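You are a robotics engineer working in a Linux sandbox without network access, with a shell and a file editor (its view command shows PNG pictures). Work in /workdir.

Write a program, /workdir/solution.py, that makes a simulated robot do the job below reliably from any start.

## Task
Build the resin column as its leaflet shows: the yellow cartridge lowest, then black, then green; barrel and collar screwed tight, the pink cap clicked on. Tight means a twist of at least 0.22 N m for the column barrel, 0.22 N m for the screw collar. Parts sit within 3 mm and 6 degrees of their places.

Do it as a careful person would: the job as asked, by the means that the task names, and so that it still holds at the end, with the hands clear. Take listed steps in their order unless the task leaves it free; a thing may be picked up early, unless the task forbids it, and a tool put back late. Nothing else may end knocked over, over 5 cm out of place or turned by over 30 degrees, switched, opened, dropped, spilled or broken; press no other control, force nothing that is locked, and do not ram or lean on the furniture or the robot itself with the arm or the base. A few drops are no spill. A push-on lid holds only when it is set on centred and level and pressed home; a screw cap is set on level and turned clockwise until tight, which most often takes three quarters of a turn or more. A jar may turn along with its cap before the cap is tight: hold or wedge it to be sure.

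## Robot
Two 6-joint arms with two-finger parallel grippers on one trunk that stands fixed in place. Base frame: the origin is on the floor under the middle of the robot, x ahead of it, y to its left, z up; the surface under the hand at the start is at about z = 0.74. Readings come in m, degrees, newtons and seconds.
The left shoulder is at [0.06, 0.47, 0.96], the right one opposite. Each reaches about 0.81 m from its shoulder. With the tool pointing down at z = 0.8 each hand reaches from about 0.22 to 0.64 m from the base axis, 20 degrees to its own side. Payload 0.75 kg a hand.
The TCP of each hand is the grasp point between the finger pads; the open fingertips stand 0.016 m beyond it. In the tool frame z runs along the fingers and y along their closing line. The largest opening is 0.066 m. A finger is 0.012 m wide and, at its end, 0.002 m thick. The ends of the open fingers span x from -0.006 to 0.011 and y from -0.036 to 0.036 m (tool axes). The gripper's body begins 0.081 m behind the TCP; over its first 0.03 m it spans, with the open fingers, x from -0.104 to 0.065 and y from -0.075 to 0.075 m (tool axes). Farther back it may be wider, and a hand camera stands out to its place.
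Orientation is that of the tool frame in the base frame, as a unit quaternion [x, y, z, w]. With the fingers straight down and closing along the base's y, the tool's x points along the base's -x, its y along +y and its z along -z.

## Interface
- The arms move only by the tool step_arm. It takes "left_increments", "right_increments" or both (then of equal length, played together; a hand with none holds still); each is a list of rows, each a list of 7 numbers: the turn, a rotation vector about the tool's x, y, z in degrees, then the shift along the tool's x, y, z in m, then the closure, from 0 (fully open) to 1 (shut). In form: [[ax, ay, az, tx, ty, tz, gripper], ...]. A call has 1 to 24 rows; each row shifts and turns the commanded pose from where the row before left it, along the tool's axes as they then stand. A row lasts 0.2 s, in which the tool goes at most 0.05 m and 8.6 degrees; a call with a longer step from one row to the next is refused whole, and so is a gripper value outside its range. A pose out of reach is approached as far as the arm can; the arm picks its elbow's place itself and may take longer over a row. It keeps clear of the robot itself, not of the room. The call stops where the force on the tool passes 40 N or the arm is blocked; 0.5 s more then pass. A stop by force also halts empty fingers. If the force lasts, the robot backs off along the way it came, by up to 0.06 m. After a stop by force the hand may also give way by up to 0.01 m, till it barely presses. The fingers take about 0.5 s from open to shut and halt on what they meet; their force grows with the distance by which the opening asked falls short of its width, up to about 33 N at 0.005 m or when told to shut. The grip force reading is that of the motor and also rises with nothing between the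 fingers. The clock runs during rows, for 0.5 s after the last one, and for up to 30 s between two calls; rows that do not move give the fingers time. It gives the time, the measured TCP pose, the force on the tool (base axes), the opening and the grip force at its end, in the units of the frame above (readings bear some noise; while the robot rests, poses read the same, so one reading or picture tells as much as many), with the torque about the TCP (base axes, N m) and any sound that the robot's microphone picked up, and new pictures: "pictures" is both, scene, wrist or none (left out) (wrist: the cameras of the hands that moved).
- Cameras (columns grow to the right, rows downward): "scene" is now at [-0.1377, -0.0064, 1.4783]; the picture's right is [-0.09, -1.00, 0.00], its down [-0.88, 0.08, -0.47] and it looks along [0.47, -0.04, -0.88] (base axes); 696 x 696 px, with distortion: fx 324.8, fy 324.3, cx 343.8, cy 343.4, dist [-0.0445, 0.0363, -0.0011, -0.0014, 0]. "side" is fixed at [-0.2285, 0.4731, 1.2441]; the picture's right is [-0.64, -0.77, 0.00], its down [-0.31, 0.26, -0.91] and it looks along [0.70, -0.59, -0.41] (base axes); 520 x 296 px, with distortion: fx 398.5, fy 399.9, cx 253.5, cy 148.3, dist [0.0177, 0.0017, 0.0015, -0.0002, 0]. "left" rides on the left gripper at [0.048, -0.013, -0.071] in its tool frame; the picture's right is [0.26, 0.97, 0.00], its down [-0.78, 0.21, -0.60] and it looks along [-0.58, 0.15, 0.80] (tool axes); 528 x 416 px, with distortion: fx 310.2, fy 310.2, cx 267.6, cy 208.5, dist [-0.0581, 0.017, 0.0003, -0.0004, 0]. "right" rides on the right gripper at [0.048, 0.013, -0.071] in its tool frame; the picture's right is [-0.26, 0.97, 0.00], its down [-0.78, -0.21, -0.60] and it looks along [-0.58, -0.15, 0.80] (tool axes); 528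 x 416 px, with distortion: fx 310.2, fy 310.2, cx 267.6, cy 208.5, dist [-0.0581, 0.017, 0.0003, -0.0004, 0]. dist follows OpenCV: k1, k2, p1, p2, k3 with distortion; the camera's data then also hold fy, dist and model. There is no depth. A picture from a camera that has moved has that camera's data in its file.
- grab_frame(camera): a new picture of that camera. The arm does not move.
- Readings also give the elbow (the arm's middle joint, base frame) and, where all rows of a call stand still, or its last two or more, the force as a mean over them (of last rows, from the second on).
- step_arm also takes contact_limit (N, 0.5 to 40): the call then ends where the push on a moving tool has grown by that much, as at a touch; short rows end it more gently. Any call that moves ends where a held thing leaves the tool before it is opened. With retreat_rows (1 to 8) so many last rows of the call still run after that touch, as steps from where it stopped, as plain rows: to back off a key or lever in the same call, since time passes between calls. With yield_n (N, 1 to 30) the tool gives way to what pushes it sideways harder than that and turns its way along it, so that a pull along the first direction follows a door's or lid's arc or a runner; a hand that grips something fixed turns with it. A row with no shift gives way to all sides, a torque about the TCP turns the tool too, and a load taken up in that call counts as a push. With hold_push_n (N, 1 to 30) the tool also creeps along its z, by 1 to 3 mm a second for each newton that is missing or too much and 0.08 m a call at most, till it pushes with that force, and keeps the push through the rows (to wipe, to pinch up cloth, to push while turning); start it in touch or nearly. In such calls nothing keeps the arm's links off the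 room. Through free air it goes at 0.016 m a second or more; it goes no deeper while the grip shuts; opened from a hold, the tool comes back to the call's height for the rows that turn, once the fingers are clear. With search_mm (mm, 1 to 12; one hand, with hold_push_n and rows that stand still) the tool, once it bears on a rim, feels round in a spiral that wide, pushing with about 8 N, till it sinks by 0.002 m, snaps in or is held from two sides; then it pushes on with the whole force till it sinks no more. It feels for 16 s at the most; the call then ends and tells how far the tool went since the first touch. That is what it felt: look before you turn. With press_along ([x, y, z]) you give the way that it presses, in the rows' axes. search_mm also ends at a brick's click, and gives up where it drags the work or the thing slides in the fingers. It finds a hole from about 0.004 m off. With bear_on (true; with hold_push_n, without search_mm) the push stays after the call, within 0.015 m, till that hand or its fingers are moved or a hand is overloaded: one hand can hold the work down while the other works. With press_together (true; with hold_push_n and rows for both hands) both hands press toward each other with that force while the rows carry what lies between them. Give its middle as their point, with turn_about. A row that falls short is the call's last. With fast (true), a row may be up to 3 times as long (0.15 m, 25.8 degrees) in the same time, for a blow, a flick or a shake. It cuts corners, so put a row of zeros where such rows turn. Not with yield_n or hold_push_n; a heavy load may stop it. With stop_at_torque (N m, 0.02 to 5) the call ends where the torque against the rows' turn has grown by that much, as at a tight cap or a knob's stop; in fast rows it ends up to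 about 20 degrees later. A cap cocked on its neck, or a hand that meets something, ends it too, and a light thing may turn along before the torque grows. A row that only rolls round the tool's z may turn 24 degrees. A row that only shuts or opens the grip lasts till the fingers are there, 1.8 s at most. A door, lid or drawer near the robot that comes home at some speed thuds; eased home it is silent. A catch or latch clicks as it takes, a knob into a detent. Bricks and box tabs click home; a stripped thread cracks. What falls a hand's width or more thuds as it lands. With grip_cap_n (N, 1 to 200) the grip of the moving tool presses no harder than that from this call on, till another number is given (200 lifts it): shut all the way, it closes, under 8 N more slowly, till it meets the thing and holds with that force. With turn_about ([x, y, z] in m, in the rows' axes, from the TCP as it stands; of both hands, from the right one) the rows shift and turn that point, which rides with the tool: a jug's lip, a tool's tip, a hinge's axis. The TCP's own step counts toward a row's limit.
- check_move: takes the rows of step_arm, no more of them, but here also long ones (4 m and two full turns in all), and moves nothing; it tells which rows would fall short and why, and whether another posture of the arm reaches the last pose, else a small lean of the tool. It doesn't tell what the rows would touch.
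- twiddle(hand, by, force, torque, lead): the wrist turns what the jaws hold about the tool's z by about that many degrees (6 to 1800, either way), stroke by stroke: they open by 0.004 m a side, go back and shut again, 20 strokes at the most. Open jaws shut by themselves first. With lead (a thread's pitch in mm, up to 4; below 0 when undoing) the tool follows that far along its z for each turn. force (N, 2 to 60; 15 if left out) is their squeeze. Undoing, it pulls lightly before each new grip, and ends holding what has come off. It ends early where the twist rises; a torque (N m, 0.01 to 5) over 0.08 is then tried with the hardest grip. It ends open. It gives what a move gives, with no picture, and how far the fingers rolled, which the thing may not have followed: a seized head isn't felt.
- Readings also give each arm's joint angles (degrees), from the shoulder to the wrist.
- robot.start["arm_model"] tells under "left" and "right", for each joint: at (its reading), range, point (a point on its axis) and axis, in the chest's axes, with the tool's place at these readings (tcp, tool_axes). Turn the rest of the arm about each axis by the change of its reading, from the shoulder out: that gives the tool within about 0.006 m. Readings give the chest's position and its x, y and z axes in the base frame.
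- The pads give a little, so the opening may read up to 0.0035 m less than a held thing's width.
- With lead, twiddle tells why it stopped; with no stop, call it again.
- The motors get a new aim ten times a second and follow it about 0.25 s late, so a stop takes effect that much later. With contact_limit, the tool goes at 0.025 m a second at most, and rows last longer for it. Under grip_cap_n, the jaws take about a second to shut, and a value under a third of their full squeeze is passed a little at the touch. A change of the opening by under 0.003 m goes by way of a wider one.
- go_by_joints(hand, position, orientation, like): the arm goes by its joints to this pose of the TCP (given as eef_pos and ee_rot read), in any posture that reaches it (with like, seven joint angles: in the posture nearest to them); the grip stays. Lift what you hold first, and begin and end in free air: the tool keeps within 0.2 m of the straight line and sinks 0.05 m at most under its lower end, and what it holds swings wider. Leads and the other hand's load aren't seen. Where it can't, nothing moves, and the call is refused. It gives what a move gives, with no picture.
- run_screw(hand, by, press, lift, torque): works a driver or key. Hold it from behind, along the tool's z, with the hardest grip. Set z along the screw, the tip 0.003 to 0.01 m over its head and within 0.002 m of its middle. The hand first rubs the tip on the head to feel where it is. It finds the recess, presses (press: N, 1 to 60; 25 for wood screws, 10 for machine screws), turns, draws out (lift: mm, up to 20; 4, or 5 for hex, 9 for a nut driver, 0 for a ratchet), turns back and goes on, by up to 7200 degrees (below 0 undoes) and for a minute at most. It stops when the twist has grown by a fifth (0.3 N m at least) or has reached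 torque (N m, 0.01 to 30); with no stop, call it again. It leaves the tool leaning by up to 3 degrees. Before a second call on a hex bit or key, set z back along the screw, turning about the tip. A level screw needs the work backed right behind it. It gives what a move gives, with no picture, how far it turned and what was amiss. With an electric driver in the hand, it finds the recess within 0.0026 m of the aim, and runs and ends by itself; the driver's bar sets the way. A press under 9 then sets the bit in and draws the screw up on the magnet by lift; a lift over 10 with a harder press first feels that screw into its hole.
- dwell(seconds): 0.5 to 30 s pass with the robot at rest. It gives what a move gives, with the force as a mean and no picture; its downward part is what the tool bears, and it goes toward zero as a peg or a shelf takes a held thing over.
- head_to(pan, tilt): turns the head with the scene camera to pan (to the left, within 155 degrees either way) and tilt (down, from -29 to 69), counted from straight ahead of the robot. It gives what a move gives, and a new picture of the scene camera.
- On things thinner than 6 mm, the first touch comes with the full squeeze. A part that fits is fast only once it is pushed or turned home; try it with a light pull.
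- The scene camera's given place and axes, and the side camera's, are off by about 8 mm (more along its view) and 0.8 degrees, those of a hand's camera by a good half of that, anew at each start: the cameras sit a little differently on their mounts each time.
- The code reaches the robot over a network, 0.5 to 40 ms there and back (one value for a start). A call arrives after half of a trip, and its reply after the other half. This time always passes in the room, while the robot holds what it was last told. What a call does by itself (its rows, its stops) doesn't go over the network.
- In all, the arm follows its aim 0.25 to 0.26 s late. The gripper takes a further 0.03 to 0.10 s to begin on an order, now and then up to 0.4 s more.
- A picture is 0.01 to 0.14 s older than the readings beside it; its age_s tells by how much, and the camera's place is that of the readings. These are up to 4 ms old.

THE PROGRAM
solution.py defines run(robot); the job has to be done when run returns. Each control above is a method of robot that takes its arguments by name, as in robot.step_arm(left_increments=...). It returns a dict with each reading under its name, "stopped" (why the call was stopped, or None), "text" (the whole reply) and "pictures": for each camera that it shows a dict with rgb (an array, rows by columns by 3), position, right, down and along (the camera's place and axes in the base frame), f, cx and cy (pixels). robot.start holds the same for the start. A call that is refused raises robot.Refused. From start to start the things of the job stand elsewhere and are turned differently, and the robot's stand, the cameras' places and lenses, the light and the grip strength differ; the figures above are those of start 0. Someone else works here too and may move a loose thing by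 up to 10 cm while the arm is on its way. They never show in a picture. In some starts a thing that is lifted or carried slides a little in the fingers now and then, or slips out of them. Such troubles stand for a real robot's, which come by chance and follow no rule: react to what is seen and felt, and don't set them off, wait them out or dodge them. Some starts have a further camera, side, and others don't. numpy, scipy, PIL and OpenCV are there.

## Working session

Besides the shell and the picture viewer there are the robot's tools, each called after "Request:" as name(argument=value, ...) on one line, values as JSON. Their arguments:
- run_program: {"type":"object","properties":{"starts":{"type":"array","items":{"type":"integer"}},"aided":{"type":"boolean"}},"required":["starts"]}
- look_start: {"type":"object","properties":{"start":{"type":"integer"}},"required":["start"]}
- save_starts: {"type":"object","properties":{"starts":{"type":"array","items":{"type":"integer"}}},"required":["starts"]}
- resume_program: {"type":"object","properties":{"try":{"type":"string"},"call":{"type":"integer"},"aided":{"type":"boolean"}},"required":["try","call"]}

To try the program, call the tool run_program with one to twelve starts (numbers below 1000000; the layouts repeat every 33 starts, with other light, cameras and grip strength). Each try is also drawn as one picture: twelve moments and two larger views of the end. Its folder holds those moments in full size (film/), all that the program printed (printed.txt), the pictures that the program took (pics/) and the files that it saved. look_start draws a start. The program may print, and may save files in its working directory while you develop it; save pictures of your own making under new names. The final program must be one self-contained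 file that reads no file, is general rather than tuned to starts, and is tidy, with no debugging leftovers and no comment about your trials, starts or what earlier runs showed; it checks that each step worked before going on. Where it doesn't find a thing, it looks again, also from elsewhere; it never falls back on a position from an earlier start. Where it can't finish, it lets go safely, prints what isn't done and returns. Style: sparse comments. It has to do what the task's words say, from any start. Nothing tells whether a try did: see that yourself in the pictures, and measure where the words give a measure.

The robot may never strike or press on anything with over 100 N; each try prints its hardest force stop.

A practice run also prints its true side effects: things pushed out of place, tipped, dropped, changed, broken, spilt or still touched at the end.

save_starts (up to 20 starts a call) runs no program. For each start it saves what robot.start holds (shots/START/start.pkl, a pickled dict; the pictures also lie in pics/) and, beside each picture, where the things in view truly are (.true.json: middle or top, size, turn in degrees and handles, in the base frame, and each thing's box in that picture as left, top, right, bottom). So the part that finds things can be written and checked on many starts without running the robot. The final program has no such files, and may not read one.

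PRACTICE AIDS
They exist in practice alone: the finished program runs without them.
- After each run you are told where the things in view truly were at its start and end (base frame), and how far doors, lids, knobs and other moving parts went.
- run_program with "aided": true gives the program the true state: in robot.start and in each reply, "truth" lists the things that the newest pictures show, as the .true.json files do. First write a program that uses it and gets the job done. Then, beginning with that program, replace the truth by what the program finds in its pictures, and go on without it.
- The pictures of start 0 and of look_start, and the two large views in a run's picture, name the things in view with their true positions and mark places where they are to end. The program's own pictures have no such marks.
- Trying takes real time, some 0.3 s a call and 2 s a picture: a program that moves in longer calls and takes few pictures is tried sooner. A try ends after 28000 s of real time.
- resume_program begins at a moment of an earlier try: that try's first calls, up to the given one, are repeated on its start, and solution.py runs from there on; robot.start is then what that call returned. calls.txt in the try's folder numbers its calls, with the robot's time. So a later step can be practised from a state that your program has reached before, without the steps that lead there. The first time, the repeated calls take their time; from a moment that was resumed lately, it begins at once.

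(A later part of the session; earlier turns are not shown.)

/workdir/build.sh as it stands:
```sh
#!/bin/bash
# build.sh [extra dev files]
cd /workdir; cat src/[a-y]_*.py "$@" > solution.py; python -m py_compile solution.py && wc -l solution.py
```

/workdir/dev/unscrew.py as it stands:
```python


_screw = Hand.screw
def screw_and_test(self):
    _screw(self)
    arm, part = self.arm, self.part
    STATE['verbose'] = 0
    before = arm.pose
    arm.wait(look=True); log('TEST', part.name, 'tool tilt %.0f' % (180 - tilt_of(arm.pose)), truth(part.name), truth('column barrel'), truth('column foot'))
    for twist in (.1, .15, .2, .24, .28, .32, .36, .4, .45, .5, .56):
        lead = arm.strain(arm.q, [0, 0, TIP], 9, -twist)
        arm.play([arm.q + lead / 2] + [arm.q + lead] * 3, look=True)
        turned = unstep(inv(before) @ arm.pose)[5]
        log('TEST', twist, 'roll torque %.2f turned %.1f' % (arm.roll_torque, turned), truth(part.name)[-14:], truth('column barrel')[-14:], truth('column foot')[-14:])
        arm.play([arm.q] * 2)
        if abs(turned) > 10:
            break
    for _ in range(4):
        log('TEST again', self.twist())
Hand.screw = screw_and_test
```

Request:
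run_program(starts=[200,201,202,203,204,205,206,207,208,209,210,211], aided=false)

```text
start 200: the program ran to its end; ended at 739 s after 320 calls; force stops 0; side effects: none; picture: runs/036_start200/film.png
truly, at the start (base frame, m): large frit middle [0.37, 0.285, 0.76], turned -90.0 degrees; seal ring middle [0.37, 0.055, 0.76], turned -90.0 degrees; resin cartridge middle [0.346, 0.125, 0.763], turned -118.0 degrees; carbon cartridge middle [0.274, 0.062, 0.755], turned 121.0 degrees; guard cartridge middle [0.369, 0.184, 0.763], turned -137.0 degrees; small frit middle [0.37, 0.37, 0.761], turned -90.0 degrees; column head middle [0.537, 0.268, 0.769], turned -116.0 degrees; column barrel middle [0.545, 0.341, 0.802], turned 127.0 degrees; screw collar middle [0.53, -0.009, 0.758], turned 152.0 degrees; luer cap middle [0.46, -0.005, 0.756], turned -56.0 degrees; column foot middle [0.47, 0.17, 0.777], turned -90.0 degrees; column kit board middle [0.44, 0.17, 0.749], turned -90.0 degrees; blue scrub top middle [0.47, 0.635, 0.758]; folded scrub top middle [0.459, -0.274, 0.769], turned -89.0 degrees; folded scrub top middle [0.476, -0.269, 0.749], turned -91.0 degrees; resin column leaflet middle [0.736, 0.144, 0.873], turned -87.0 degrees
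truly, at the end (base frame, m): large frit middle [0.471, 0.171, 0.797], turned -96.0 degrees; seal ring middle [0.47, 0.171, 0.8], turned -82.0 degrees; resin cartridge middle [0.47, 0.171, 0.817], turned -110.0 degrees; carbon cartridge middle [0.47, 0.171, 0.847], turned 145.0 degrees; guard cartridge middle [0.471, 0.171, 0.877], turned -135.0 degrees; small frit middle [0.47, 0.171, 0.894], turned -20.0 degrees; column head middle [0.471, 0.171, 0.918], turned -125.0 degrees; column barrel middle [0.47, 0.171, 0.855], turned 154.0 degrees; screw collar middle [0.47, 0.171, 0.905], turned -155.0 degrees; luer cap middle [0.471, 0.171, 0.94], turned -48.0 degrees; folded scrub top middle [0.459, -0.274, 0.769], turned -89.0 degrees; folded scrub top middle [0.476, -0.269, 0.749], turned -91.0 degrees; column foot middle [0.47, 0.171, 0.778], turned -91.0 degrees; column kit board middle [0.44, 0.172, 0.75], turned -90.0 degrees; blue scrub top middle [0.471, 0.635, 0.758]
the green cartridge is not where it was
The column is built.

start 201: the program ran to its end; ended at 851 s after 384 calls; force stops 0; side effects: none; picture: runs/036_start201/film.png
truly, at the start (base frame, m): large frit middle [0.42, 0.235, 0.76], turned -90.0 degrees; seal ring middle [0.42, 0.005, 0.76], turned -90.0 degrees; resin cartridge middle [0.372, 0.162, 0.763], turned -178.0 degrees; carbon cartridge middle [0.596, 0.257, 0.764], turned -11.0 degrees; guard cartridge middle [0.383, -0.111, 0.763], turned -121.0 degrees; small frit middle [0.42, 0.319, 0.761], turned -90.0 degrees; column head middle [0.579, 0.322, 0.77], turned -45.0 degrees; column barrel middle [0.517, 0.24, 0.801], turned -177.0 degrees; screw collar middle [0.329, 0.08, 0.75], turned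 174.0 degrees; luer cap middle [0.462, 0.218, 0.756], turned -109.0 degrees; column kit board middle [0.49, 0.12, 0.749], turned -90.0 degrees; column foot middle [0.52, 0.12, 0.777], turned -90.0 degrees; folded scrub top middle [0.509, -0.324, 0.769], turned -89.0 degrees; folded scrub top middle [0.526, -0.319, 0.749], turned -91.0 degrees
truly, at the end (base frame, m): large frit middle [0.519, 0.122, 0.797], turned -97.0 degrees; seal ring middle [0.519, 0.122, 0.8], turned -83.0 degrees; resin cartridge middle [0.519, 0.122, 0.817], turned -169.0 degrees; carbon cartridge middle [0.519, 0.122, 0.847], turned -2.0 degrees; guard cartridge middle [0.519, 0.122, 0.877], turned -107.0 degrees; small frit middle [0.519, 0.122, 0.894], turned -111.0 degrees; column head middle [0.519, 0.122, 0.918], turned -70.0 degrees; column barrel middle [0.519, 0.123, 0.855], turned -149.0 degrees; screw collar middle [0.519, 0.122, 0.905], turned 178.0 degrees; luer cap middle [0.519, 0.122, 0.94], turned -145.0 degrees; folded scrub top middle [0.509, -0.324, 0.769], turned -89.0 degrees; folded scrub top middle [0.526, -0.319, 0.749], turned -91.0 degrees; blue scrub top middle [0.52, 0.585, 0.758]; column foot middle [0.519, 0.123, 0.778], turned -91.0 degrees; column kit board middle [0.489, 0.123, 0.75], turned -90.0 degrees
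The column is built.

start 202: the program ran to its end; ended at 1019 s after 398 calls; force stops 0; side effects: none; picture: runs/036_start202/film.png
truly, at the start (base frame, m): large frit middle [0.37, 0.085, 0.76], turned -90.0 degrees; seal ring middle [0.37, -0.145, 0.76], turned -90.0 degrees; resin cartridge middle [0.292, -0.139, 0.759], turned -163.0 degrees; carbon cartridge middle [0.272, 0.054, 0.756], turned 91.0 degrees; guard cartridge middle [0.546, -0.124, 0.763], turned -118.0 degrees; small frit middle [0.37, 0.169, 0.761], turned -90.0 degrees; column head middle [0.375, 0.006, 0.769], turned 91.0 degrees; column barrel middle [0.562, 0.091, 0.801], turned 90.0 degrees; screw collar middle [0.353, -0.217, 0.758], turned 52.0 degrees; luer cap middle [0.286, -0.214, 0.748], turned 25.0 degrees; column foot middle [0.47, -0.03, 0.777], turned -90.0 degrees; column kit board middle [0.44, -0.03, 0.749], turned -90.0 degrees; resin column leaflet middle [0.708, -0.025, 0.873], turned -91.0 degrees
truly, at the end (base frame, m): large frit middle [0.469, -0.029, 0.797], turned -102.0 degrees; seal ring middle [0.469, -0.029, 0.8], turned -90.0 degrees; resin cartridge middle [0.469, -0.029, 0.817], turned 61.0 degrees; carbon cartridge middle [0.469, -0.029, 0.847], turned -129.0 degrees; guard cartridge middle [0.469, -0.029, 0.877], turned -104.0 degrees; small frit middle [0.469, -0.028, 0.894], turned -23.0 degrees; column head middle [0.469, -0.029, 0.918], turned 86.0 degrees; column barrel middle [0.469, -0.028, 0.855], turned 107.0 degrees; screw collar middle [0.469, -0.028, 0.905], turned -167.0 degrees; luer cap middle [0.469, -0.029, 0.94], turned -58.0 degrees; folded scrub top middle [0.459, -0.474, 0.769], turned -89.0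 degrees; blue scrub top middle [0.471, 0.435, 0.758]; folded scrub top middle [0.476, -0.469, 0.749], turned -91.0 degrees
The column is built.

start 203: the program ran to its end; ended at 821 s after 343 calls; force stops 0; side effects: none; picture: runs/036_start203/film.png
truly, at the start (base frame, m): large frit middle [0.37, 0.235, 0.761], turned -90.0 degrees; seal ring middle [0.37, 0.005, 0.76], turned -90.0 degrees; resin cartridge middle [0.274, -0.061, 0.755], turned 137.0 degrees; carbon cartridge middle [0.283, 0.1, 0.755], turned -142.0 degrees; guard cartridge middle [0.511, 0.222, 0.764], turned 167.0 degrees; small frit middle [0.37, 0.32, 0.761], turned -90.0 degrees; column head middle [0.437, 0.252, 0.77], turned -114.0 degrees; column barrel middle [0.52, 0.32, 0.802], turned -90.0 degrees; screw collar middle [0.365, -0.099, 0.758], turned -123.0 degrees; luer cap middle [0.447, 0.196, 0.757], turned -170.0 degrees; column foot middle [0.47, 0.12, 0.778], turned -90.0 degrees; column kit board middle [0.44, 0.12, 0.75], turned -90.0 degrees; blue scrub top middle [0.47, 0.585, 0.758]; folded scrub top middle [0.459, -0.324, 0.769], turned -89.0 degrees; folded scrub top middle [0.476, -0.319, 0.749], turned -91.0 degrees
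truly, at the end (base frame, m): large frit middle [0.471, 0.121, 0.797], turned -101.0 degrees; seal ring middle [0.47, 0.122, 0.8], turned -72.0 degrees; resin cartridge middle [0.47, 0.121, 0.817], turned 155.0 degrees; carbon cartridge middle [0.47, 0.121, 0.847], turned -123.0 degrees; guard cartridge middle [0.47, 0.121, 0.876], turned 156.0 degrees; small frit middle [0.471, 0.121, 0.893], turned -33.0 degrees; column head middle [0.47, 0.122, 0.918], turned -129.0 degrees; column barrel middle [0.47, 0.122, 0.854], turned -82.0 degrees; screw collar middle [0.47, 0.122, 0.905], turned -61.0 degrees; luer cap middle [0.47, 0.121, 0.94], turned 163.0 degrees; folded scrub top middle [0.459, -0.324, 0.769], turned -89.0 degrees; folded scrub top middle [0.476, -0.319, 0.749], turned -91.0 degrees; blue scrub top middle [0.47, 0.585, 0.758]; column foot middle [0.47, 0.122, 0.778], turned -91.0 degrees; column kit board middle [0.44, 0.123, 0.75], turned -90.0 degrees
The column is built.

start 204: the program ran to its end; ended at 946 s after 387 calls; force stops 0; side effects: none; picture: runs/036_start204/film.png
truly, at the start (base frame, m): large frit middle [0.42, 0.135, 0.761], turned -90.0 degrees; seal ring middle [0.42, -0.095, 0.76], turned -90.0 degrees; resin cartridge middle [0.318, 0.039, 0.755], turned -88.0 degrees; carbon cartridge middle [0.325, 0.11, 0.755], turned -68.0 degrees; guard cartridge middle [0.592, -0.064, 0.763], turned -91.0 degrees; small frit middle [0.42, 0.22, 0.761], turned -90.0 degrees; column head middle [0.391, 0.015, 0.77], turned -126.0 degrees; column barrel middle [0.527, 0.202, 0.802], turned 178.0 degrees; screw collar middle [0.519, -0.194, 0.758], turned -112.0 degrees; luer cap middle [0.344, -0.132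, 0.748], turned 23.0 degrees; column foot middle [0.52, 0.02, 0.778], turned -90.0 degrees; column kit board middle [0.49, 0.02, 0.75], turned -90.0 degrees; folded scrub top middle [0.509, -0.424, 0.769], turned -89.0 degrees; folded scrub top middle [0.526, -0.419, 0.749], turned -91.0 degrees
truly, at the end (base frame, m): large frit middle [0.518, 0.021, 0.796], turned -151.0 degrees; seal ring middle [0.518, 0.021, 0.8], turned -81.0 degrees; resin cartridge middle [0.517, 0.021, 0.816], turned -129.0 degrees; carbon cartridge middle [0.518, 0.021, 0.846], turned 9.0 degrees; guard cartridge middle [0.518, 0.021, 0.876], turned -104.0 degrees; small frit middle [0.518, 0.021, 0.893], turned -37.0 degrees; column head middle [0.518, 0.021, 0.918], turned -158.0 degrees; column barrel middle [0.518, 0.021, 0.854], turned -153.0 degrees; screw collar middle [0.518, 0.021, 0.905], turned 10.0 degrees; luer cap middle [0.518, 0.021, 0.939], turned 25.0 degrees; folded scrub top middle [0.509, -0.424, 0.769], turned -89.0 degrees; folded scrub top middle [0.526, -0.419, 0.749], turned -91.0 degrees; blue scrub top middle [0.52, 0.485, 0.758]
The column is built.

start 205: the program ran to its end; ended at 915 s after 384 calls; force stops 0; side effects: none; picture: runs/036_start205/film.png
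truly, at the start (base frame, m): large frit middle [0.37, 0.185, 0.761], turned -90.0 degrees; seal ring middle [0.37, -0.045, 0.76], turned -90.0 degrees; resin cartridge middle [0.393, -0.102, 0.763], turned -96.0 degrees; carbon cartridge middle [0.288, 0.149, 0.755], turned -177.0 degrees; guard cartridge middle [0.286, 0.07, 0.755], turned -43.0 degrees; small frit middle [0.37, 0.27, 0.761], turned -90.0 degrees; column head middle [0.287, 0.207, 0.761], turned 116.0 degrees; column barrel middle [0.445, 0.229, 0.802], turned -180.0 degrees; screw collar middle [0.301, -0.127, 0.757], turned -130.0 degrees; luer cap middle [0.553, 0.111, 0.757], turned 29.0 degrees; column foot middle [0.47, 0.07, 0.778], turned -90.0 degrees; column kit board middle [0.44, 0.07, 0.75], turned -90.0 degrees; blue scrub top middle [0.47, 0.535, 0.758]
truly, at the end (base frame, m): large frit middle [0.469, 0.073, 0.796], turned -132.0 degrees; seal ring middle [0.469, 0.073, 0.8], turned -76.0 degrees; resin cartridge middle [0.47, 0.073, 0.816], turned -71.0 degrees; carbon cartridge middle [0.469, 0.072, 0.846], turned -165.0 degrees; guard cartridge middle [0.469, 0.072, 0.876], turned -29.0 degrees; small frit middle [0.469, 0.072, 0.893], turned -46.0 degrees; column head middle [0.469, 0.072, 0.918], turned -174.0 degrees; column barrel middle [0.469, 0.073, 0.854], turned -169.0 degrees; screw collar middle [0.469, 0.073, 0.905], turned -20.0 degrees; luer cap middle [0.469, 0.072, 0.939], turned 76.0 degrees; folded scrub top middle [0.459, -0.374, 0.769], turned -89.0 degrees; folded scrub top middle [0.476, -0.369, 0.749], turned -91.0 degrees; blue scrub top middle [0.47, 0.535, 0.758]
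The column is built.

start 206: the program ran to its end; ended at 855 s after 359 calls; force stops 0; side effects: none; picture: runs/036_start206/film.png
truly, at the start (base frame, m): large frit middle [0.37, 0.185, 0.761], turned -90.0 degrees; seal ring middle [0.37, -0.045, 0.76], turned -90.0 degrees; resin cartridge middle [0.289, -0.006, 0.759], turned -105.0 degrees; carbon cartridge middle [0.527, 0.161, 0.764], turned 149.0 degrees; guard cartridge middle [0.39, -0.116, 0.763], turned -46.0 degrees; small frit middle [0.37, 0.27, 0.761], turned -90.0 degrees; column head middle [0.472, 0.25, 0.77], turned -70.0 degrees; column barrel middle [0.542, 0.266, 0.802], turned 77.0 degrees; screw collar middle [0.52, -0.13, 0.758], turned -90.0 degrees; luer cap middle [0.351, 0.069, 0.756], turned -24.0 degrees; column foot middle [0.47, 0.07, 0.777], turned -90.0 degrees; column kit board middle [0.44, 0.07, 0.749], turned -90.0 degrees; blue scrub top middle [0.47, 0.535, 0.758]; resin column leaflet middle [0.689, 0.071, 0.873], turned -90.0 degrees; folded scrub top middle [0.459, -0.374, 0.769], turned -89.0 degrees; folded scrub top middle [0.476, -0.369, 0.749], turned -91.0 degrees
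truly, at the end (base frame, m): large frit middle [0.469, 0.069, 0.796], turned -91.0 degrees; seal ring middle [0.468, 0.07, 0.8], turned -76.0 degrees; resin cartridge middle [0.468, 0.069, 0.816], turned 33.0 degrees; carbon cartridge middle [0.468, 0.069, 0.846], turned 165.0 degrees; guard cartridge middle [0.468, 0.069, 0.876], turned -33.0 degrees; small frit middle [0.468, 0.069, 0.893], turned -31.0 degrees; column head middle [0.468, 0.069, 0.918], turned -87.0 degrees; column barrel middle [0.468, 0.07, 0.854], turned 102.0 degrees; screw collar middle [0.468, 0.07, 0.905], turned -6.0 degrees; luer cap middle [0.468, 0.069, 0.939], turned -11.0 degrees; folded scrub top middle [0.459, -0.374, 0.769], turned -89.0 degrees; folded scrub top middle [0.476, -0.369, 0.749], turned -91.0 degrees; blue scrub top middle [0.471, 0.535, 0.758]; column foot middle [0.468, 0.07, 0.777], turned -91.0 degrees; column kit board middle [0.438, 0.07, 0.749], turned -90.0 degrees
The column is built.

start 207: the program ran to its end; ended at 855 s after 338 calls; force stops 0; side effects: none; picture: runs/036_start207/film.png
truly, at the start (base frame, m): large frit middle [0.37, 0.235, 0.761], turned -90.0 degrees; seal ring middle [0.37, 0.005, 0.76], turned -90.0 degrees; resin cartridge middle [0.313, 0.054, 0.763], turned -154.0 degrees; carbon cartridge middle [0.314, 0.306, 0.764], turned 164.0 degrees; guard cartridge middle [0.433, 0.305, 0.764], turned -166.0 degrees; small frit middle [0.37, 0.32, 0.761], turned -90.0 degrees; column head middle [0.532, 0.253, 0.77], turned -100.0 degrees; column barrel middle [0.464, 0.241, 0.802], turned 27.0 degrees; screw collar middle [0.324, -0.096, 0.758], turned -57.0 degrees; luer cap middle [0.463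, -0.077, 0.756], turned -26.0 degrees; column foot middle [0.47, 0.12, 0.778], turned -90.0 degrees; column kit board middle [0.44, 0.12, 0.75], turned -90.0 degrees; blue scrub top middle [0.47, 0.585, 0.758]; folded scrub top middle [0.459, -0.324, 0.769], turned -89.0 degrees; folded scrub top middle [0.476, -0.319, 0.749], turned -91.0 degrees; resin column leaflet middle [0.733, 0.081, 0.873], turned -90.0 degrees
truly, at the end (base frame, m): large frit middle [0.469, 0.121, 0.797], turned -98.0 degrees; seal ring middle [0.469, 0.121, 0.8], turned -72.0 degrees; resin cartridge middle [0.469, 0.121, 0.817], turned -135.0 degrees; carbon cartridge middle [0.469, 0.121, 0.847], turned 75.0 degrees; guard cartridge middle [0.469, 0.121, 0.877], turned -173.0 degrees; small frit middle [0.469, 0.12, 0.894], turned 173.0 degrees; column head middle [0.469, 0.12, 0.918], turned -130.0 degrees; column barrel middle [0.469, 0.121, 0.855], turned 52.0 degrees; screw collar middle [0.469, 0.121, 0.905], turned 8.0 degrees; luer cap middle [0.469, 0.12, 0.94], turned -22.0 degrees; folded scrub top middle [0.459, -0.324, 0.769], turned -89.0 degrees; folded scrub top middle [0.476, -0.319, 0.749], turned -91.0 degrees; blue scrub top middle [0.471, 0.585, 0.758]; column foot middle [0.469, 0.121, 0.778], turned -91.0 degrees; column kit board middle [0.44, 0.121, 0.75], turned -90.0 degrees
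the green cartridge is not where it was
The column is built.

start 208: the program ran to its end; ended at 1028 s after 393 calls; force stops 0; side effects: none; picture: runs/036_start208/film.png
truly, at the start (base frame, m): large frit middle [0.37, 0.235, 0.76], turned -90.0 degrees; seal ring middle [0.37, 0.005, 0.76], turned -90.0 degrees; resin cartridge middle [0.437, -0.003, 0.763], turned -87.0 degrees; carbon cartridge middle [0.331, 0.065, 0.763], turned -90.0 degrees; guard cartridge middle [0.565, 0.017, 0.763], turned -23.0 degrees; small frit middle [0.37, 0.319, 0.761], turned -90.0 degrees; column head middle [0.44, 0.32, 0.77], turned -90.0 degrees; column barrel middle [0.306, 0.135, 0.801], turned 127.0 degrees; screw collar middle [0.52, -0.08, 0.758], turned -90.0 degrees; luer cap middle [0.582, -0.026, 0.748], turned 55.0 degrees; column foot middle [0.47, 0.12, 0.777], turned -90.0 degrees; folded scrub top middle [0.459, -0.324, 0.769], turned -89.0 degrees; column kit board middle [0.44, 0.12, 0.749], turned -90.0 degrees; folded scrub top middle [0.476, -0.319, 0.749], turned -91.0 degrees
truly, at the end (base frame, m): large frit middle [0.47, 0.121, 0.796], turned -162.0 degrees; seal ring middle [0.47, 0.122, 0.8], turned -73.0 degrees; resin cartridge middle [0.47, 0.121, 0.816], turned -82.0 degrees; carbon cartridge middle [0.47, 0.121, 0.846], turned -70.0 degrees; guard cartridge middle [0.471, 0.121, 0.876], turned -16.0 degrees; small frit middle [0.47, 0.121, 0.893], turned -174.0 degrees; column head middle [0.47, 0.121, 0.918], turned -123.0 degrees; column barrel middle [0.47, 0.122, 0.854], turned -177.0 degrees; screw collar middle [0.47, 0.122, 0.905], turned -10.0 degrees; luer cap middle [0.47, 0.121, 0.939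], turned 19.0 degrees; folded scrub top middle [0.459, -0.324, 0.769], turned -89.0 degrees; folded scrub top middle [0.476, -0.319, 0.749], turned -91.0 degrees; blue scrub top middle [0.47, 0.585, 0.758]; column foot middle [0.47, 0.122, 0.777], turned -91.0 degrees; column kit board middle [0.44, 0.122, 0.749], turned -90.0 degrees
the seal ring sits askew in the fingers
The column is built.

start 209: the program ran to its end; ended at 1134 s after 514 calls; force stops 0; side effects: none; picture: runs/036_start209/film.png
truly, at the start (base frame, m): large frit middle [0.42, 0.135, 0.761], turned -90.0 degrees; seal ring middle [0.42, -0.095, 0.76], turned -90.0 degrees; resin cartridge middle [0.367, -0.04, 0.763], turned -57.0 degrees; carbon cartridge middle [0.586, 0.134, 0.764], turned 116.0 degrees; guard cartridge middle [0.367, -0.188, 0.763], turned -56.0 degrees; small frit middle [0.42, 0.219, 0.761], turned -90.0 degrees; column head middle [0.56, -0.083, 0.769], turned 46.0 degrees; column barrel middle [0.499, 0.12, 0.802], turned 12.0 degrees; screw collar middle [0.464, -0.206, 0.758], turned -7.0 degrees; luer cap middle [0.343, 0.059, 0.746], turned -38.0 degrees; column foot middle [0.52, 0.02, 0.778], turned -90.0 degrees; column kit board middle [0.49, 0.02, 0.75], turned -90.0 degrees; folded scrub top middle [0.509, -0.424, 0.769], turned -89.0 degrees; folded scrub top middle [0.526, -0.419, 0.749], turned -91.0 degrees
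truly, at the end (base frame, m): large frit middle [0.521, 0.018, 0.797], turned -160.0 degrees; seal ring middle [0.52, 0.018, 0.8], turned -82.0 degrees; resin cartridge middle [0.52, 0.018, 0.817], turned -20.0 degrees; carbon cartridge middle [0.52, 0.018, 0.846], turned 95.0 degrees; guard cartridge middle [0.521, 0.018, 0.876], turned 177.0 degrees; small frit middle [0.52, 0.017, 0.893], turned -32.0 degrees; column head middle [0.52, 0.018, 0.918], turned 2.0 degrees; column barrel middle [0.52, 0.018, 0.854], turned 35.0 degrees; screw collar middle [0.52, 0.018, 0.905], turned -108.0 degrees; luer cap middle [0.52, 0.018, 0.94], turned 83.0 degrees; folded scrub top middle [0.509, -0.424, 0.769], turned -89.0 degrees; folded scrub top middle [0.526, -0.419, 0.749], turned -91.0 degrees; blue scrub top middle [0.52, 0.485, 0.758]
The column is built.

start 210: the program ran to its end; ended at 870 s after 359 calls; force stops 0; side effects: none; picture: runs/036_start210/film.png
truly, at the start (base frame, m): large frit middle [0.37, 0.235, 0.761], turned -90.0 degrees; seal ring middle [0.37, 0.005, 0.76], turned -90.0 degrees; resin cartridge middle [0.514, -0.073, 0.763], turned -4.0 degrees; carbon cartridge middle [0.559, 0.123, 0.763], turned -180.0 degrees; guard cartridge middle [0.507, 0.208, 0.763], turned 1.0 degrees; small frit middle [0.37, 0.32, 0.761], turned -90.0 degrees; column head middle [0.291, 0.305, 0.765], turned -126.0 degrees; column barrel middle [0.543, 0.261, 0.802], turned 88.0 degrees; screw collar middle [0.314, 0.149, 0.758], turned 80.0 degrees; luer cap middle [0.48, -0.005, 0.756], turned 62.0 degrees; column foot middle [0.47, 0.12, 0.777], turned -90.0 degrees; column kit board middle [0.44, 0.12, 0.749],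 turned -90.0 degrees; blue scrub top middle [0.47, 0.585, 0.758]; folded scrub top middle [0.459, -0.324, 0.769], turned -89.0 degrees; folded scrub top middle [0.476, -0.319, 0.749], turned -91.0 degrees; resin column leaflet middle [0.739, 0.098, 0.873], turned -92.0 degrees
truly, at the end (base frame, m): large frit middle [0.47, 0.121, 0.796], turned -89.0 degrees; seal ring middle [0.469, 0.122, 0.8], turned -72.0 degrees; resin cartridge middle [0.47, 0.122, 0.816], turned -1.0 degrees; carbon cartridge middle [0.47, 0.121, 0.846], turned -127.0 degrees; guard cartridge middle [0.47, 0.121, 0.876], turned 14.0 degrees; small frit middle [0.47, 0.121, 0.893], turned -32.0 degrees; column head middle [0.47, 0.121, 0.918], turned -17.0 degrees; column barrel middle [0.47, 0.122, 0.854], turned 103.0 degrees; screw collar middle [0.47, 0.122, 0.905], turned 137.0 degrees; luer cap middle [0.47, 0.121, 0.939], turned 82.0 degrees; folded scrub top middle [0.459, -0.324, 0.769], turned -89.0 degrees; folded scrub top middle [0.476, -0.319, 0.749], turned -91.0 degrees; blue scrub top middle [0.47, 0.585, 0.758]; column foot middle [0.47, 0.122, 0.777], turned -91.0 degrees; column kit board middle [0.44, 0.122, 0.749], turned -90.0 degrees
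The column is built.

start 211: the program ran to its end; ended at 865 s after 376 calls; force stops 0; side effects: none; picture: runs/036_start211/film.png
truly, at the start (base frame, m): large frit middle [0.37, 0.184, 0.76], turned -90.0 degrees; seal ring middle [0.37, -0.045, 0.76], turned -90.0 degrees; resin cartridge middle [0.363, 0.11, 0.763], turned -133.0 degrees; carbon cartridge middle [0.437, -0.1, 0.763], turned 45.0 degrees; guard cartridge middle [0.51, -0.036, 0.763], turned 24.0 degrees; small frit middle [0.37, 0.269, 0.76], turned -90.0 degrees; column head middle [0.344, 0.026, 0.769], turned -72.0 degrees; column barrel middle [0.512, 0.187, 0.801], turned -72.0 degrees; screw collar middle [0.521, -0.148, 0.758], turned 104.0 degrees; luer cap middle [0.284, -0.154, 0.746], turned -79.0 degrees; column foot middle [0.47, 0.07, 0.777], turned -90.0 degrees; column kit board middle [0.44, 0.07, 0.749], turned -90.0 degrees; folded scrub top middle [0.459, -0.374, 0.769], turned -89.0 degrees; folded scrub top middle [0.476, -0.369, 0.749], turned -91.0 degrees; resin column leaflet middle [0.721, 0.101, 0.873], turned -93.0 degrees
truly, at the end (base frame, m): large frit middle [0.47, 0.071, 0.796], turned -88.0 degrees; seal ring middle [0.469, 0.071, 0.8], turned -75.0 degrees; resin cartridge middle [0.47, 0.071, 0.816], turned -123.0 degrees; carbon cartridge middle [0.47, 0.071, 0.846], turned 58.0 degrees; guard cartridge middle [0.47, 0.071, 0.876], turned 58.0 degrees; small frit middle [0.47, 0.071, 0.893], turned -35.0 degrees; column head middle [0.47, 0.071, 0.918], turned -62.0 degrees; column barrel middle [0.47, 0.072, 0.854], turned -60.0 degrees; screw collar middle [0.47, 0.072, 0.905], turned -178.0 degrees; luer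 cap middle [0.47, 0.071, 0.939], turned -152.0 degrees; folded scrub top middle [0.459, -0.374, 0.769], turned -89.0 degrees; folded scrub top middle [0.476, -0.369, 0.749], turned -91.0 degrees; blue scrub top middle [0.471, 0.535, 0.758]; column foot middle [0.47, 0.072, 0.777], turned -91.0 degrees; column kit board middle [0.44, 0.072, 0.749], turned -90.0 degrees
The column is built.
```

```bash
cd /workdir && md5sum solution.py && cp solution.py dev/solution_036.py && ls runs/036_start200 && for d in runs/036_*; do echo "$d: $(tr '\n' ';' < $d/printed.txt)"; done; grep -il -E "crack|thud" runs/036_*/*.txt; head -5 runs/036_start209/calls.txt | cut -c1-200
```

```text
108dd36e9aab2c1b874ee2aef4d89858  solution.py
calls.txt
film
film.png
pics
printed.txt
solution.py
runs/036_start200: the green cartridge is not where it was;The column is built.;
runs/036_start201: The column is built.;
runs/036_start202: The column is built.;
runs/036_start203: The column is built.;
runs/036_start204: The column is built.;
runs/036_start205: The column is built.;
runs/036_start206: The column is built.;
runs/036_start207: the green cartridge is not where it was;The column is built.;
runs/036_start208: the seal ring sits askew in the fingers;The column is built.;
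runs/036_start209: The column is built.;
runs/036_start210: The column is built.;
runs/036_start211: The column is built.;
1 0.8 s go_by_joints
2 1.5 s go_by_joints
3 3.6 s step_arm
4 6.6 s step_arm
5 7.7 s head_to
```

View /workdir/runs/036_start209/film.png

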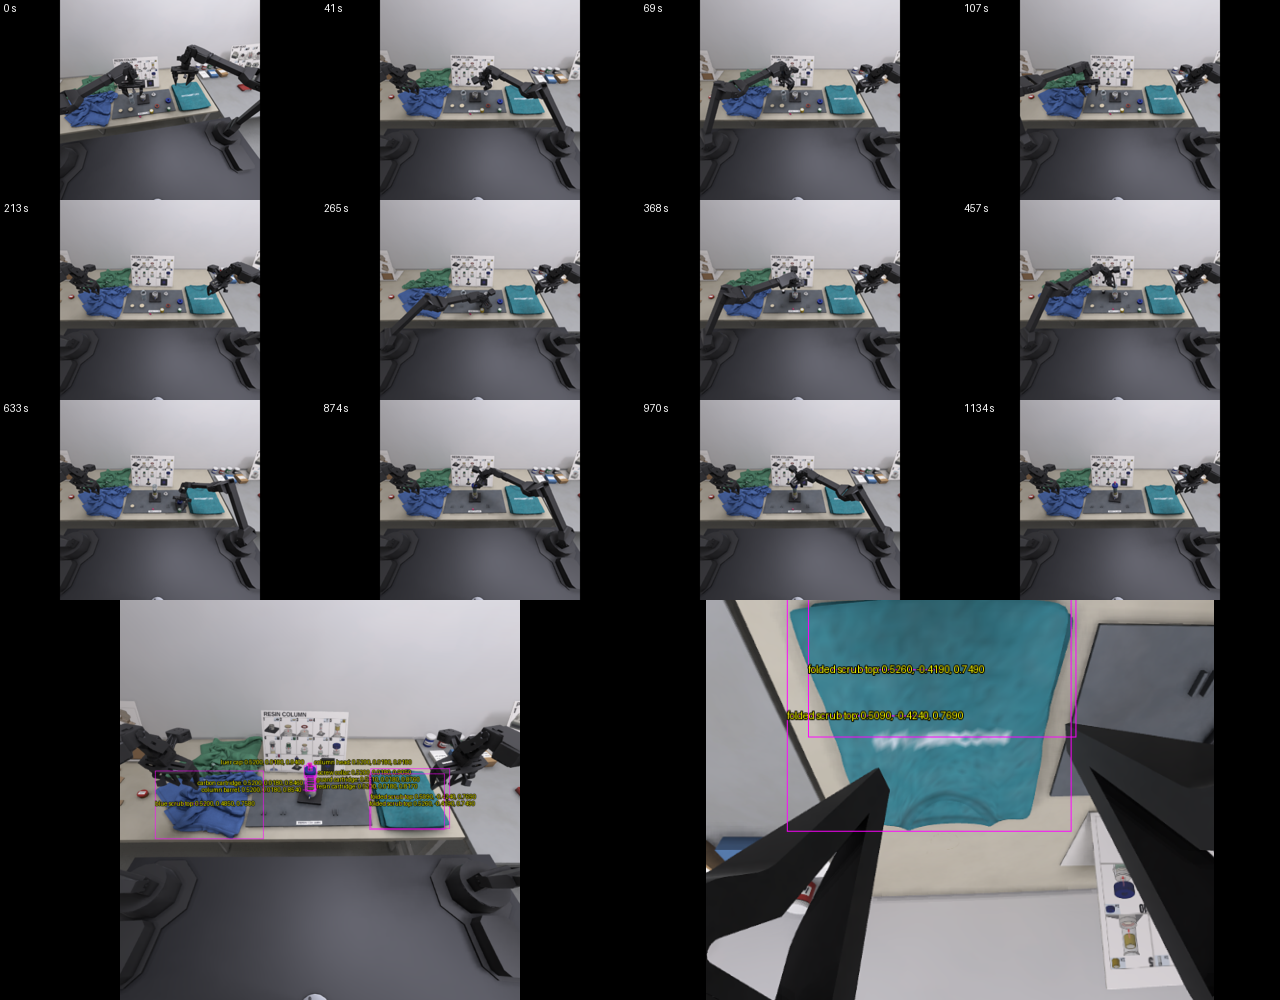

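```bash
cd /workdir && for s in 209 208 202 200; do echo == $s; ls runs/036_start$s/pics | grep png | sed 's/_.*//' | sort -un | awk 'NR>1 && $1-p>12{print "no picture between calls", p+0, "and", $1+0, "(" $1-p ")"} {p=$1}'; done; for d in runs/036_*; do echo -n "$d "; ls $d/pics | grep png | sed 's/_.*//' | sort -un | awk 'NR>1 && $1-p>18{printf "%d ", $1-p} {p=$1} END{print ""}'; done; sed -n 395,410p runs/036_start209/calls.txt
```

```text
== 209
no picture between calls 81 and 95 (14)
no picture between calls 161 and 174 (13)
no picture between calls 179 and 246 (67)
no picture between calls 367 and 533 (166)
== 208
no picture between calls 118 and 132 (14)
no picture between calls 181 and 228 (47)
no picture between calls 368 and 416 (48)
== 202
no picture between calls 150 and 210 (60)
no picture between calls 354 and 413 (59)
== 200
no picture between calls 61 and 75 (14)
no picture between calls 91 and 104 (13)
no picture between calls 118 and 168 (50)
no picture between calls 245 and 258 (13)
no picture between calls 297 and 345 (48)
runs/036_start200 50 48 
runs/036_start201 101 51 
runs/036_start202 60 59 
runs/036_start203 49 63 
runs/036_start204 61 70 
runs/036_start205 49 73 
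runs/036_start206 52 57 
runs/036_start207 48 49 
runs/036_start208 47 48 
runs/036_start209 67 166 
runs/036_start210 48 55 
runs/036_start211 54 62 
395 950.1 s step_arm
396 951.3 s step_arm
397 952.4 s step_arm
398 953.7 s step_arm
399 955.1 s step_arm
400 956.4 s step_arm
401 957.7 s step_arm
402 958.7 s step_arm
403 961.2 s step_arm
404 962.3 s step_arm
405 964.2 s step_arm
406 966.4 s step_arm
407 968.5 s step_arm
408 969.6 s step_arm
409 971.3 s step_arm
410 972.6 s step_arm
```

```bash
cd /workdir && ./build.sh dev/dbg.py dev/unscrew.py
```

```text
1879 solution.py
```

Request:
run_program(starts=[209,201], aided=true)

```text
start 209: the program ran to its end; ended at 1134 s after 524 calls; force stops 0; side effects: none; picture: runs/037_start209/film.png
truly, at the start (base frame, m): large frit middle [0.42, 0.135, 0.761], turned -90.0 degrees; seal ring middle [0.42, -0.095, 0.76], turned -90.0 degrees; resin cartridge middle [0.367, -0.04, 0.763], turned -57.0 degrees; carbon cartridge middle [0.586, 0.134, 0.764], turned 116.0 degrees; guard cartridge middle [0.367, -0.188, 0.763], turned -56.0 degrees; small frit middle [0.42, 0.219, 0.761], turned -90.0 degrees; column head middle [0.56, -0.083, 0.769], turned 46.0 degrees; column barrel middle [0.499, 0.12, 0.802], turned 12.0 degrees; screw collar middle [0.464, -0.206, 0.758], turned -7.0 degrees; luer cap middle [0.343, 0.059, 0.746], turned -38.0 degrees; column foot middle [0.52, 0.02, 0.778], turned -90.0 degrees; column kit board middle [0.49, 0.02, 0.75], turned -90.0 degrees; folded scrub top middle [0.509, -0.424, 0.769], turned -89.0 degrees; folded scrub top middle [0.526, -0.419, 0.749], turned -91.0 degrees
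truly, at the end (base frame, m): large frit middle [0.515, 0.021, 0.796], turned -152.0 degrees; seal ring middle [0.515, 0.021, 0.8], turned -77.0 degrees; resin cartridge middle [0.515, 0.022, 0.816], turned -10.0 degrees; carbon cartridge middle [0.515, 0.021, 0.846], turned 100.0 degrees; guard cartridge middle [0.515, 0.021, 0.876], turned -180.0 degrees; small frit middle [0.515, 0.021, 0.893], turned -29.0 degrees; column head middle [0.515, 0.022, 0.918], turned 26.0 degrees; column barrel middle [0.515, 0.022, 0.854], turned 42.0 degrees; screw collar middle [0.515, 0.022, 0.905], turned -97.0 degrees; luer cap middle [0.515, 0.022, 0.939], turned 41.0 degrees; folded scrub top middle [0.509, -0.424, 0.769], turned -89.0 degrees; folded scrub top middle [0.526, -0.419, 0.749], turned -91.0 degrees; blue scrub top middle [0.52, 0.485, 0.758]
The column is built.

start 201: the program ran to its end; ended at 883 s after 413 calls; force stops 0; side effects: none; picture: runs/037_start201/film.png
truly, at the start (base frame, m): large frit middle [0.42, 0.235, 0.76], turned -90.0 degrees; seal ring middle [0.42, 0.005, 0.76], turned -90.0 degrees; resin cartridge middle [0.372, 0.162, 0.763], turned -178.0 degrees; carbon cartridge middle [0.596, 0.257, 0.764], turned -11.0 degrees; guard cartridge middle [0.383, -0.111, 0.763], turned -121.0 degrees; small frit middle [0.42, 0.319, 0.761], turned -90.0 degrees; column head middle [0.579, 0.322, 0.77], turned -45.0 degrees; column barrel middle [0.517, 0.24, 0.801], turned -177.0 degrees; screw collar middle [0.329, 0.08, 0.75], turned 174.0 degrees; luer cap middle [0.462, 0.218, 0.756], turned -109.0 degrees; column kit board middle [0.49, 0.12, 0.749], turned -90.0 degrees; column foot middle [0.52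, 0.12, 0.777], turned -90.0 degrees; folded scrub top middle [0.509, -0.324, 0.769], turned -89.0 degrees; folded scrub top middle [0.526, -0.319, 0.749], turned -91.0 degrees
truly, at the end (base frame, m): large frit middle [0.519, 0.121, 0.797], turned -96.0 degrees; seal ring middle [0.518, 0.121, 0.8], turned -81.0 degrees; resin cartridge middle [0.519, 0.12, 0.817], turned -170.0 degrees; carbon cartridge middle [0.519, 0.121, 0.847], turned -2.0 degrees; guard cartridge middle [0.519, 0.12, 0.876], turned -99.0 degrees; small frit middle [0.519, 0.12, 0.893], turned -154.0 degrees; column head middle [0.518, 0.121, 0.918], turned -71.0 degrees; column barrel middle [0.519, 0.121, 0.854], turned -150.0 degrees; screw collar middle [0.519, 0.121, 0.905], turned -170.0 degrees; luer cap middle [0.518, 0.121, 0.94], turned -144.0 degrees; folded scrub top middle [0.509, -0.324, 0.769], turned -89.0 degrees; folded scrub top middle [0.526, -0.319, 0.749], turned -91.0 degrees; blue scrub top middle [0.521, 0.585, 0.758]; column foot middle [0.519, 0.121, 0.778], turned -91.0 degrees; column kit board middle [0.49, 0.122, 0.75], turned -90.0 degrees
The column is built.
```

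```bash
cd /workdir && ./build.sh && md5sum solution.py dev/solution_036.py && cp -r runs/037_* data/ && for s in 209 201; do echo == $s; grep -E "firm|result \[|let go (screw|column barrel)" data/037_start$s/log.txt | cut -c1-70 | tr '\n' '|'; echo; grep TEST data/037_start$s/log.txt | sed -E 's/T\[[^]]*\] t[0-9]+ z\[[^]]*\] //g; s/np.float64//g; s/@[0-9]+//g; s/[0-9]\] y/ y/g' | cut -c1-100; done
```

```text
1728 solution.py
108dd36e9aab2c1b874ee2aef4d89858  solution.py
108dd36e9aab2c1b874ee2aef4d89858  dev/solution_036.py
== 209
[144 408] firm -43.65 20|[194 537] result [0.33 0.69] False|[201 546] result [0.35 0.77] False|[229 578] result [0.37 0.86] True|[234 585] result [0.32 0.58] True|[239 591] result [0.33 0.77] True|[244 597] result [0.32 0.74] True|[244 597] let go column barrel|[373 857] firm 47.2 30|[436 1004] result [0.34 0.71] False|[443 1013] result [0.29 1.13] False|[471 1045] result [0.28 0.63] True|[476 1052] result [0.22 0.34] True|[481 1058] result [0.26 0.24] True|[486 1064] result [0.32 0.48] True|[486 1064] let go screw collar|
[202 547] TEST column barrel tool tilt 20 y47.0  y47.0  y-91.0 
[203 548] TEST 0.1 roll torque 0.08 turned -0.0 0 y47.0  0 y47.0   y-91.0 
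[205 551] TEST 0.15 roll torque 0.09 turned -0.4 0 y47.0  0 y47.0   y-91.0 
[207 553] TEST 0.2 roll torque 0.09 turned -0.4 0 y47.0  0 y47.0   y-91.0 
[209 555] TEST 0.24 roll torque 0.18 turned -0.5 0 y47.0  0 y47.0   y-91.0 
[211 558] TEST 0.28 roll torque 0.20 turned -0.5 0 y47.0  0 y47.0   y-91.0 
[213 560] TEST 0.32 roll torque 0.21 turned -1.0 0 y47.0  0 y47.0   y-91.0 
[215 562] TEST 0.36 roll torque 0.25 turned -1.2 0 y48.0  0 y48.0   y-91.0 
[217 564] TEST 0.4 roll torque 0.30 turned -1.3 0 y48.0  0 y48.0   y-91.0 
[219 567] TEST 0.45 roll torque 0.27 turned -1.7 0 y48.0  0 y48.0   y-91.0 
[221 569] TEST 0.5 roll torque 0.37 turned -2.1 0 y48.0  0 y48.0   y-91.0 
[223 571] TEST 0.56 roll torque 0.26 turned -3.4 0 y49.0  0 y49.0   y-90.0 
[229 578] TEST again ((0.3658452899688243), (0.8608025747253674))
[234 585] TEST again ((0.31559526129145393), (0.5758224888991356))
[239 591] TEST again ((0.332281702602104), (0.7678300534525431))
[244 597] TEST again ((0.31844081231896454), (0.7426784884370076))
[444 1014] TEST screw collar tool tilt 30 y-96.0  y42.0  y-92.0 
[445 1015] TEST 0.1 roll torque 0.04 turned 0.0  y-96.0  0 y42.0   y-92.0 
[447 1018] TEST 0.15 roll torque 0.10 turned -0.1  y-96.0  0 y42.0   y-92.0 
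[449 1020] TEST 0.2 roll torque 0.17 turned -0.4  y-96.0  0 y42.0   y-92.0 
[451 1022] TEST 0.24 roll torque 0.23 turned -0.5  y-96.0  0 y42.0   y-92.0 
[453 1024] TEST 0.28 roll torque 0.24 turned -0.7  y-96.0  0 y42.0   y-92.0 
[455 1027] TEST 0.32 roll torque 0.22 turned -0.9  y-95.0  0 y42.0   y-92.0 
[457 1029] TEST 0.36 roll torque 0.22 turned -1.2  y-95.0  0 y42.0   y-92.0 
[459 1031] TEST 0.4 roll torque 0.31 turned -1.4  y-95.0  0 y42.0   y-92.0 
[461 1034] TEST 0.45 roll torque 0.32 turned -1.5  y-95.0  0 y43.0   y-92.0 
[463 1036] TEST 0.5 roll torque 0.34 turned -2.0  y-95.0  0 y43.0   y-92.0 
[465 1038] TEST 0.56 roll torque 0.46 turned -2.1  y-95.0  0 y43.0   y-92.0 
[471 1045] TEST again ((0.28294653829987393), (0.6258015532862541))
[476 1052] TEST again ((0.22189273899355358), (0.34125946002428587))
[481 1058] TEST again ((0.2613823055378753), (0.24041231200818128))
[486 1064] TEST again ((0.31726821852332726), (0.4847515807429986))
== 201
[85 272] firm -36.68 5|[118 369] result [0.28 3.33] False|[126 379] result [0.26 2.89] False|[136 392] result [0.13 3.32] False|[147 406] result [0.33 2.44] False|[154 415] result [0.31 2.69] False|[182 446] result [0.15 4.14] True|[187 453] result [0.33 1.73] True|[192 459] result [0.37 1.51] True|[197 465] result [0.41 1.38] True|[197 465] let go column barrel|[298 673] firm -36.65 5|[337 777] result [0.34 3.93] False|[344 787] result [0.29 2.7 ] False|[372 818] result [0.25 5.2 ] True|[377 824] result [0.33 2.67] True|[382 830] result [0.38 1.99] True|[387 837] result [0.31 1.52] True|[387 837] let go screw collar|
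[155 415] TEST column barrel tool tilt 5 y-147.0  y-147.0  y-90.0 
[156 417] TEST 0.1 roll torque 0.01 turned 0.0 ] y-147.0  ] y-147.0   y-90.0 
[158 419] TEST 0.15 roll torque 0.12 turned -0.0 ] y-147.0  ] y-147.0   y-90.0 
[160 421] TEST 0.2 roll torque 0.20 turned -0.1 ] y-147.0  ] y-147.0   y-90.0 
[162 424] TEST 0.24 roll torque 0.20 turned -0.1 ] y-147.0  ] y-147.0   y-90.0 
[164 426] TEST 0.28 roll torque 0.26 turned -0.2 ] y-147.0  ] y-147.0   y-90.0 
[166 428] TEST 0.32 roll torque 0.27 turned -0.4 ] y-146.0  ] y-146.0   y-90.0 
[168 430] TEST 0.36 roll torque 0.33 turned -0.4 ] y-146.0  ] y-146.0   y-90.0 
[170 433] TEST 0.4 roll torque 0.32 turned -0.6 ] y-146.0  ] y-146.0   y-90.0 
[172 435] TEST 0.45 roll torque 0.27 turned -1.4 ] y-146.0  ] y-146.0   y-90.0 
[174 437] TEST 0.5 roll torque 0.34 turned -2.5 ] y-144.0  ] y-144.0   y-90.0 
[176 439] TEST 0.56 roll torque 0.22 turned -4.5 ] y-143.0  ] y-143.0   y-90.0 
[182 446] TEST again ((0.14972685033885114), (4.139574571632464))
[187 453] TEST again ((0.3326405677298605), (1.7317573961693657))
[192 459] TEST again ((0.3722479528607945), (1.514509383257318))
[197 465] TEST again ((0.4068382752210274), (1.3800919113909016))
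[345 787] TEST screw collar tool tilt 5 y-169.0  y-149.0  y-91.0 
[346 789] TEST 0.1 roll torque 0.06 turned 0.0 ] y-169.0  ] y-149.0   y-91.0 
[348 791] TEST 0.15 roll torque 0.10 turned -0.1 ] y-169.0  ] y-149.0   y-91.0 
[350 793] TEST 0.2 roll torque 0.20 turned -0.3 ] y-168.0  ] y-149.0   y-91.0 
[352 795] TEST 0.24 roll torque 0.17 turned -0.5 ] y-168.0  ] y-149.0   y-91.0 
[354 798] TEST 0.28 roll torque 0.12 turned -0.7 ] y-168.0  ] y-149.0   y-91.0 
[356 800] TEST 0.32 roll torque 0.22 turned -1.1 ] y-168.0  ] y-149.0   y-91.0 
[358 802] TEST 0.36 roll torque 0.29 turned -1.5 ] y-167.0  ] y-149.0   y-91.0 
[360 804] TEST 0.4 roll torque 0.23 turned -2.2 ] y-166.0  ] y-148.0   y-90.0 
[362 806] TEST 0.45 roll torque 0.23 turned -3.3 ] y-165.0  ] y-148.0   y-90.0 
[364 809] TEST 0.5 roll torque 0.18 turned -5.3 ] y-163.0  ] y-148.0   y-90.0 
[366 811] TEST 0.56 roll torque 0.20 turned -7.6 ] y-161.0  ] y-148.0   y-90.0 
[372 818] TEST again ((0.25250009756117087), (5.201773272618071))
[377 824] TEST again ((0.32853313711935606), (2.667424361645681))
[382 830] TEST again ((0.3754418264434444), (1.9898838304526294))
[387 837] TEST again ((0.307923070922993), (1.5171955638452606))
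```

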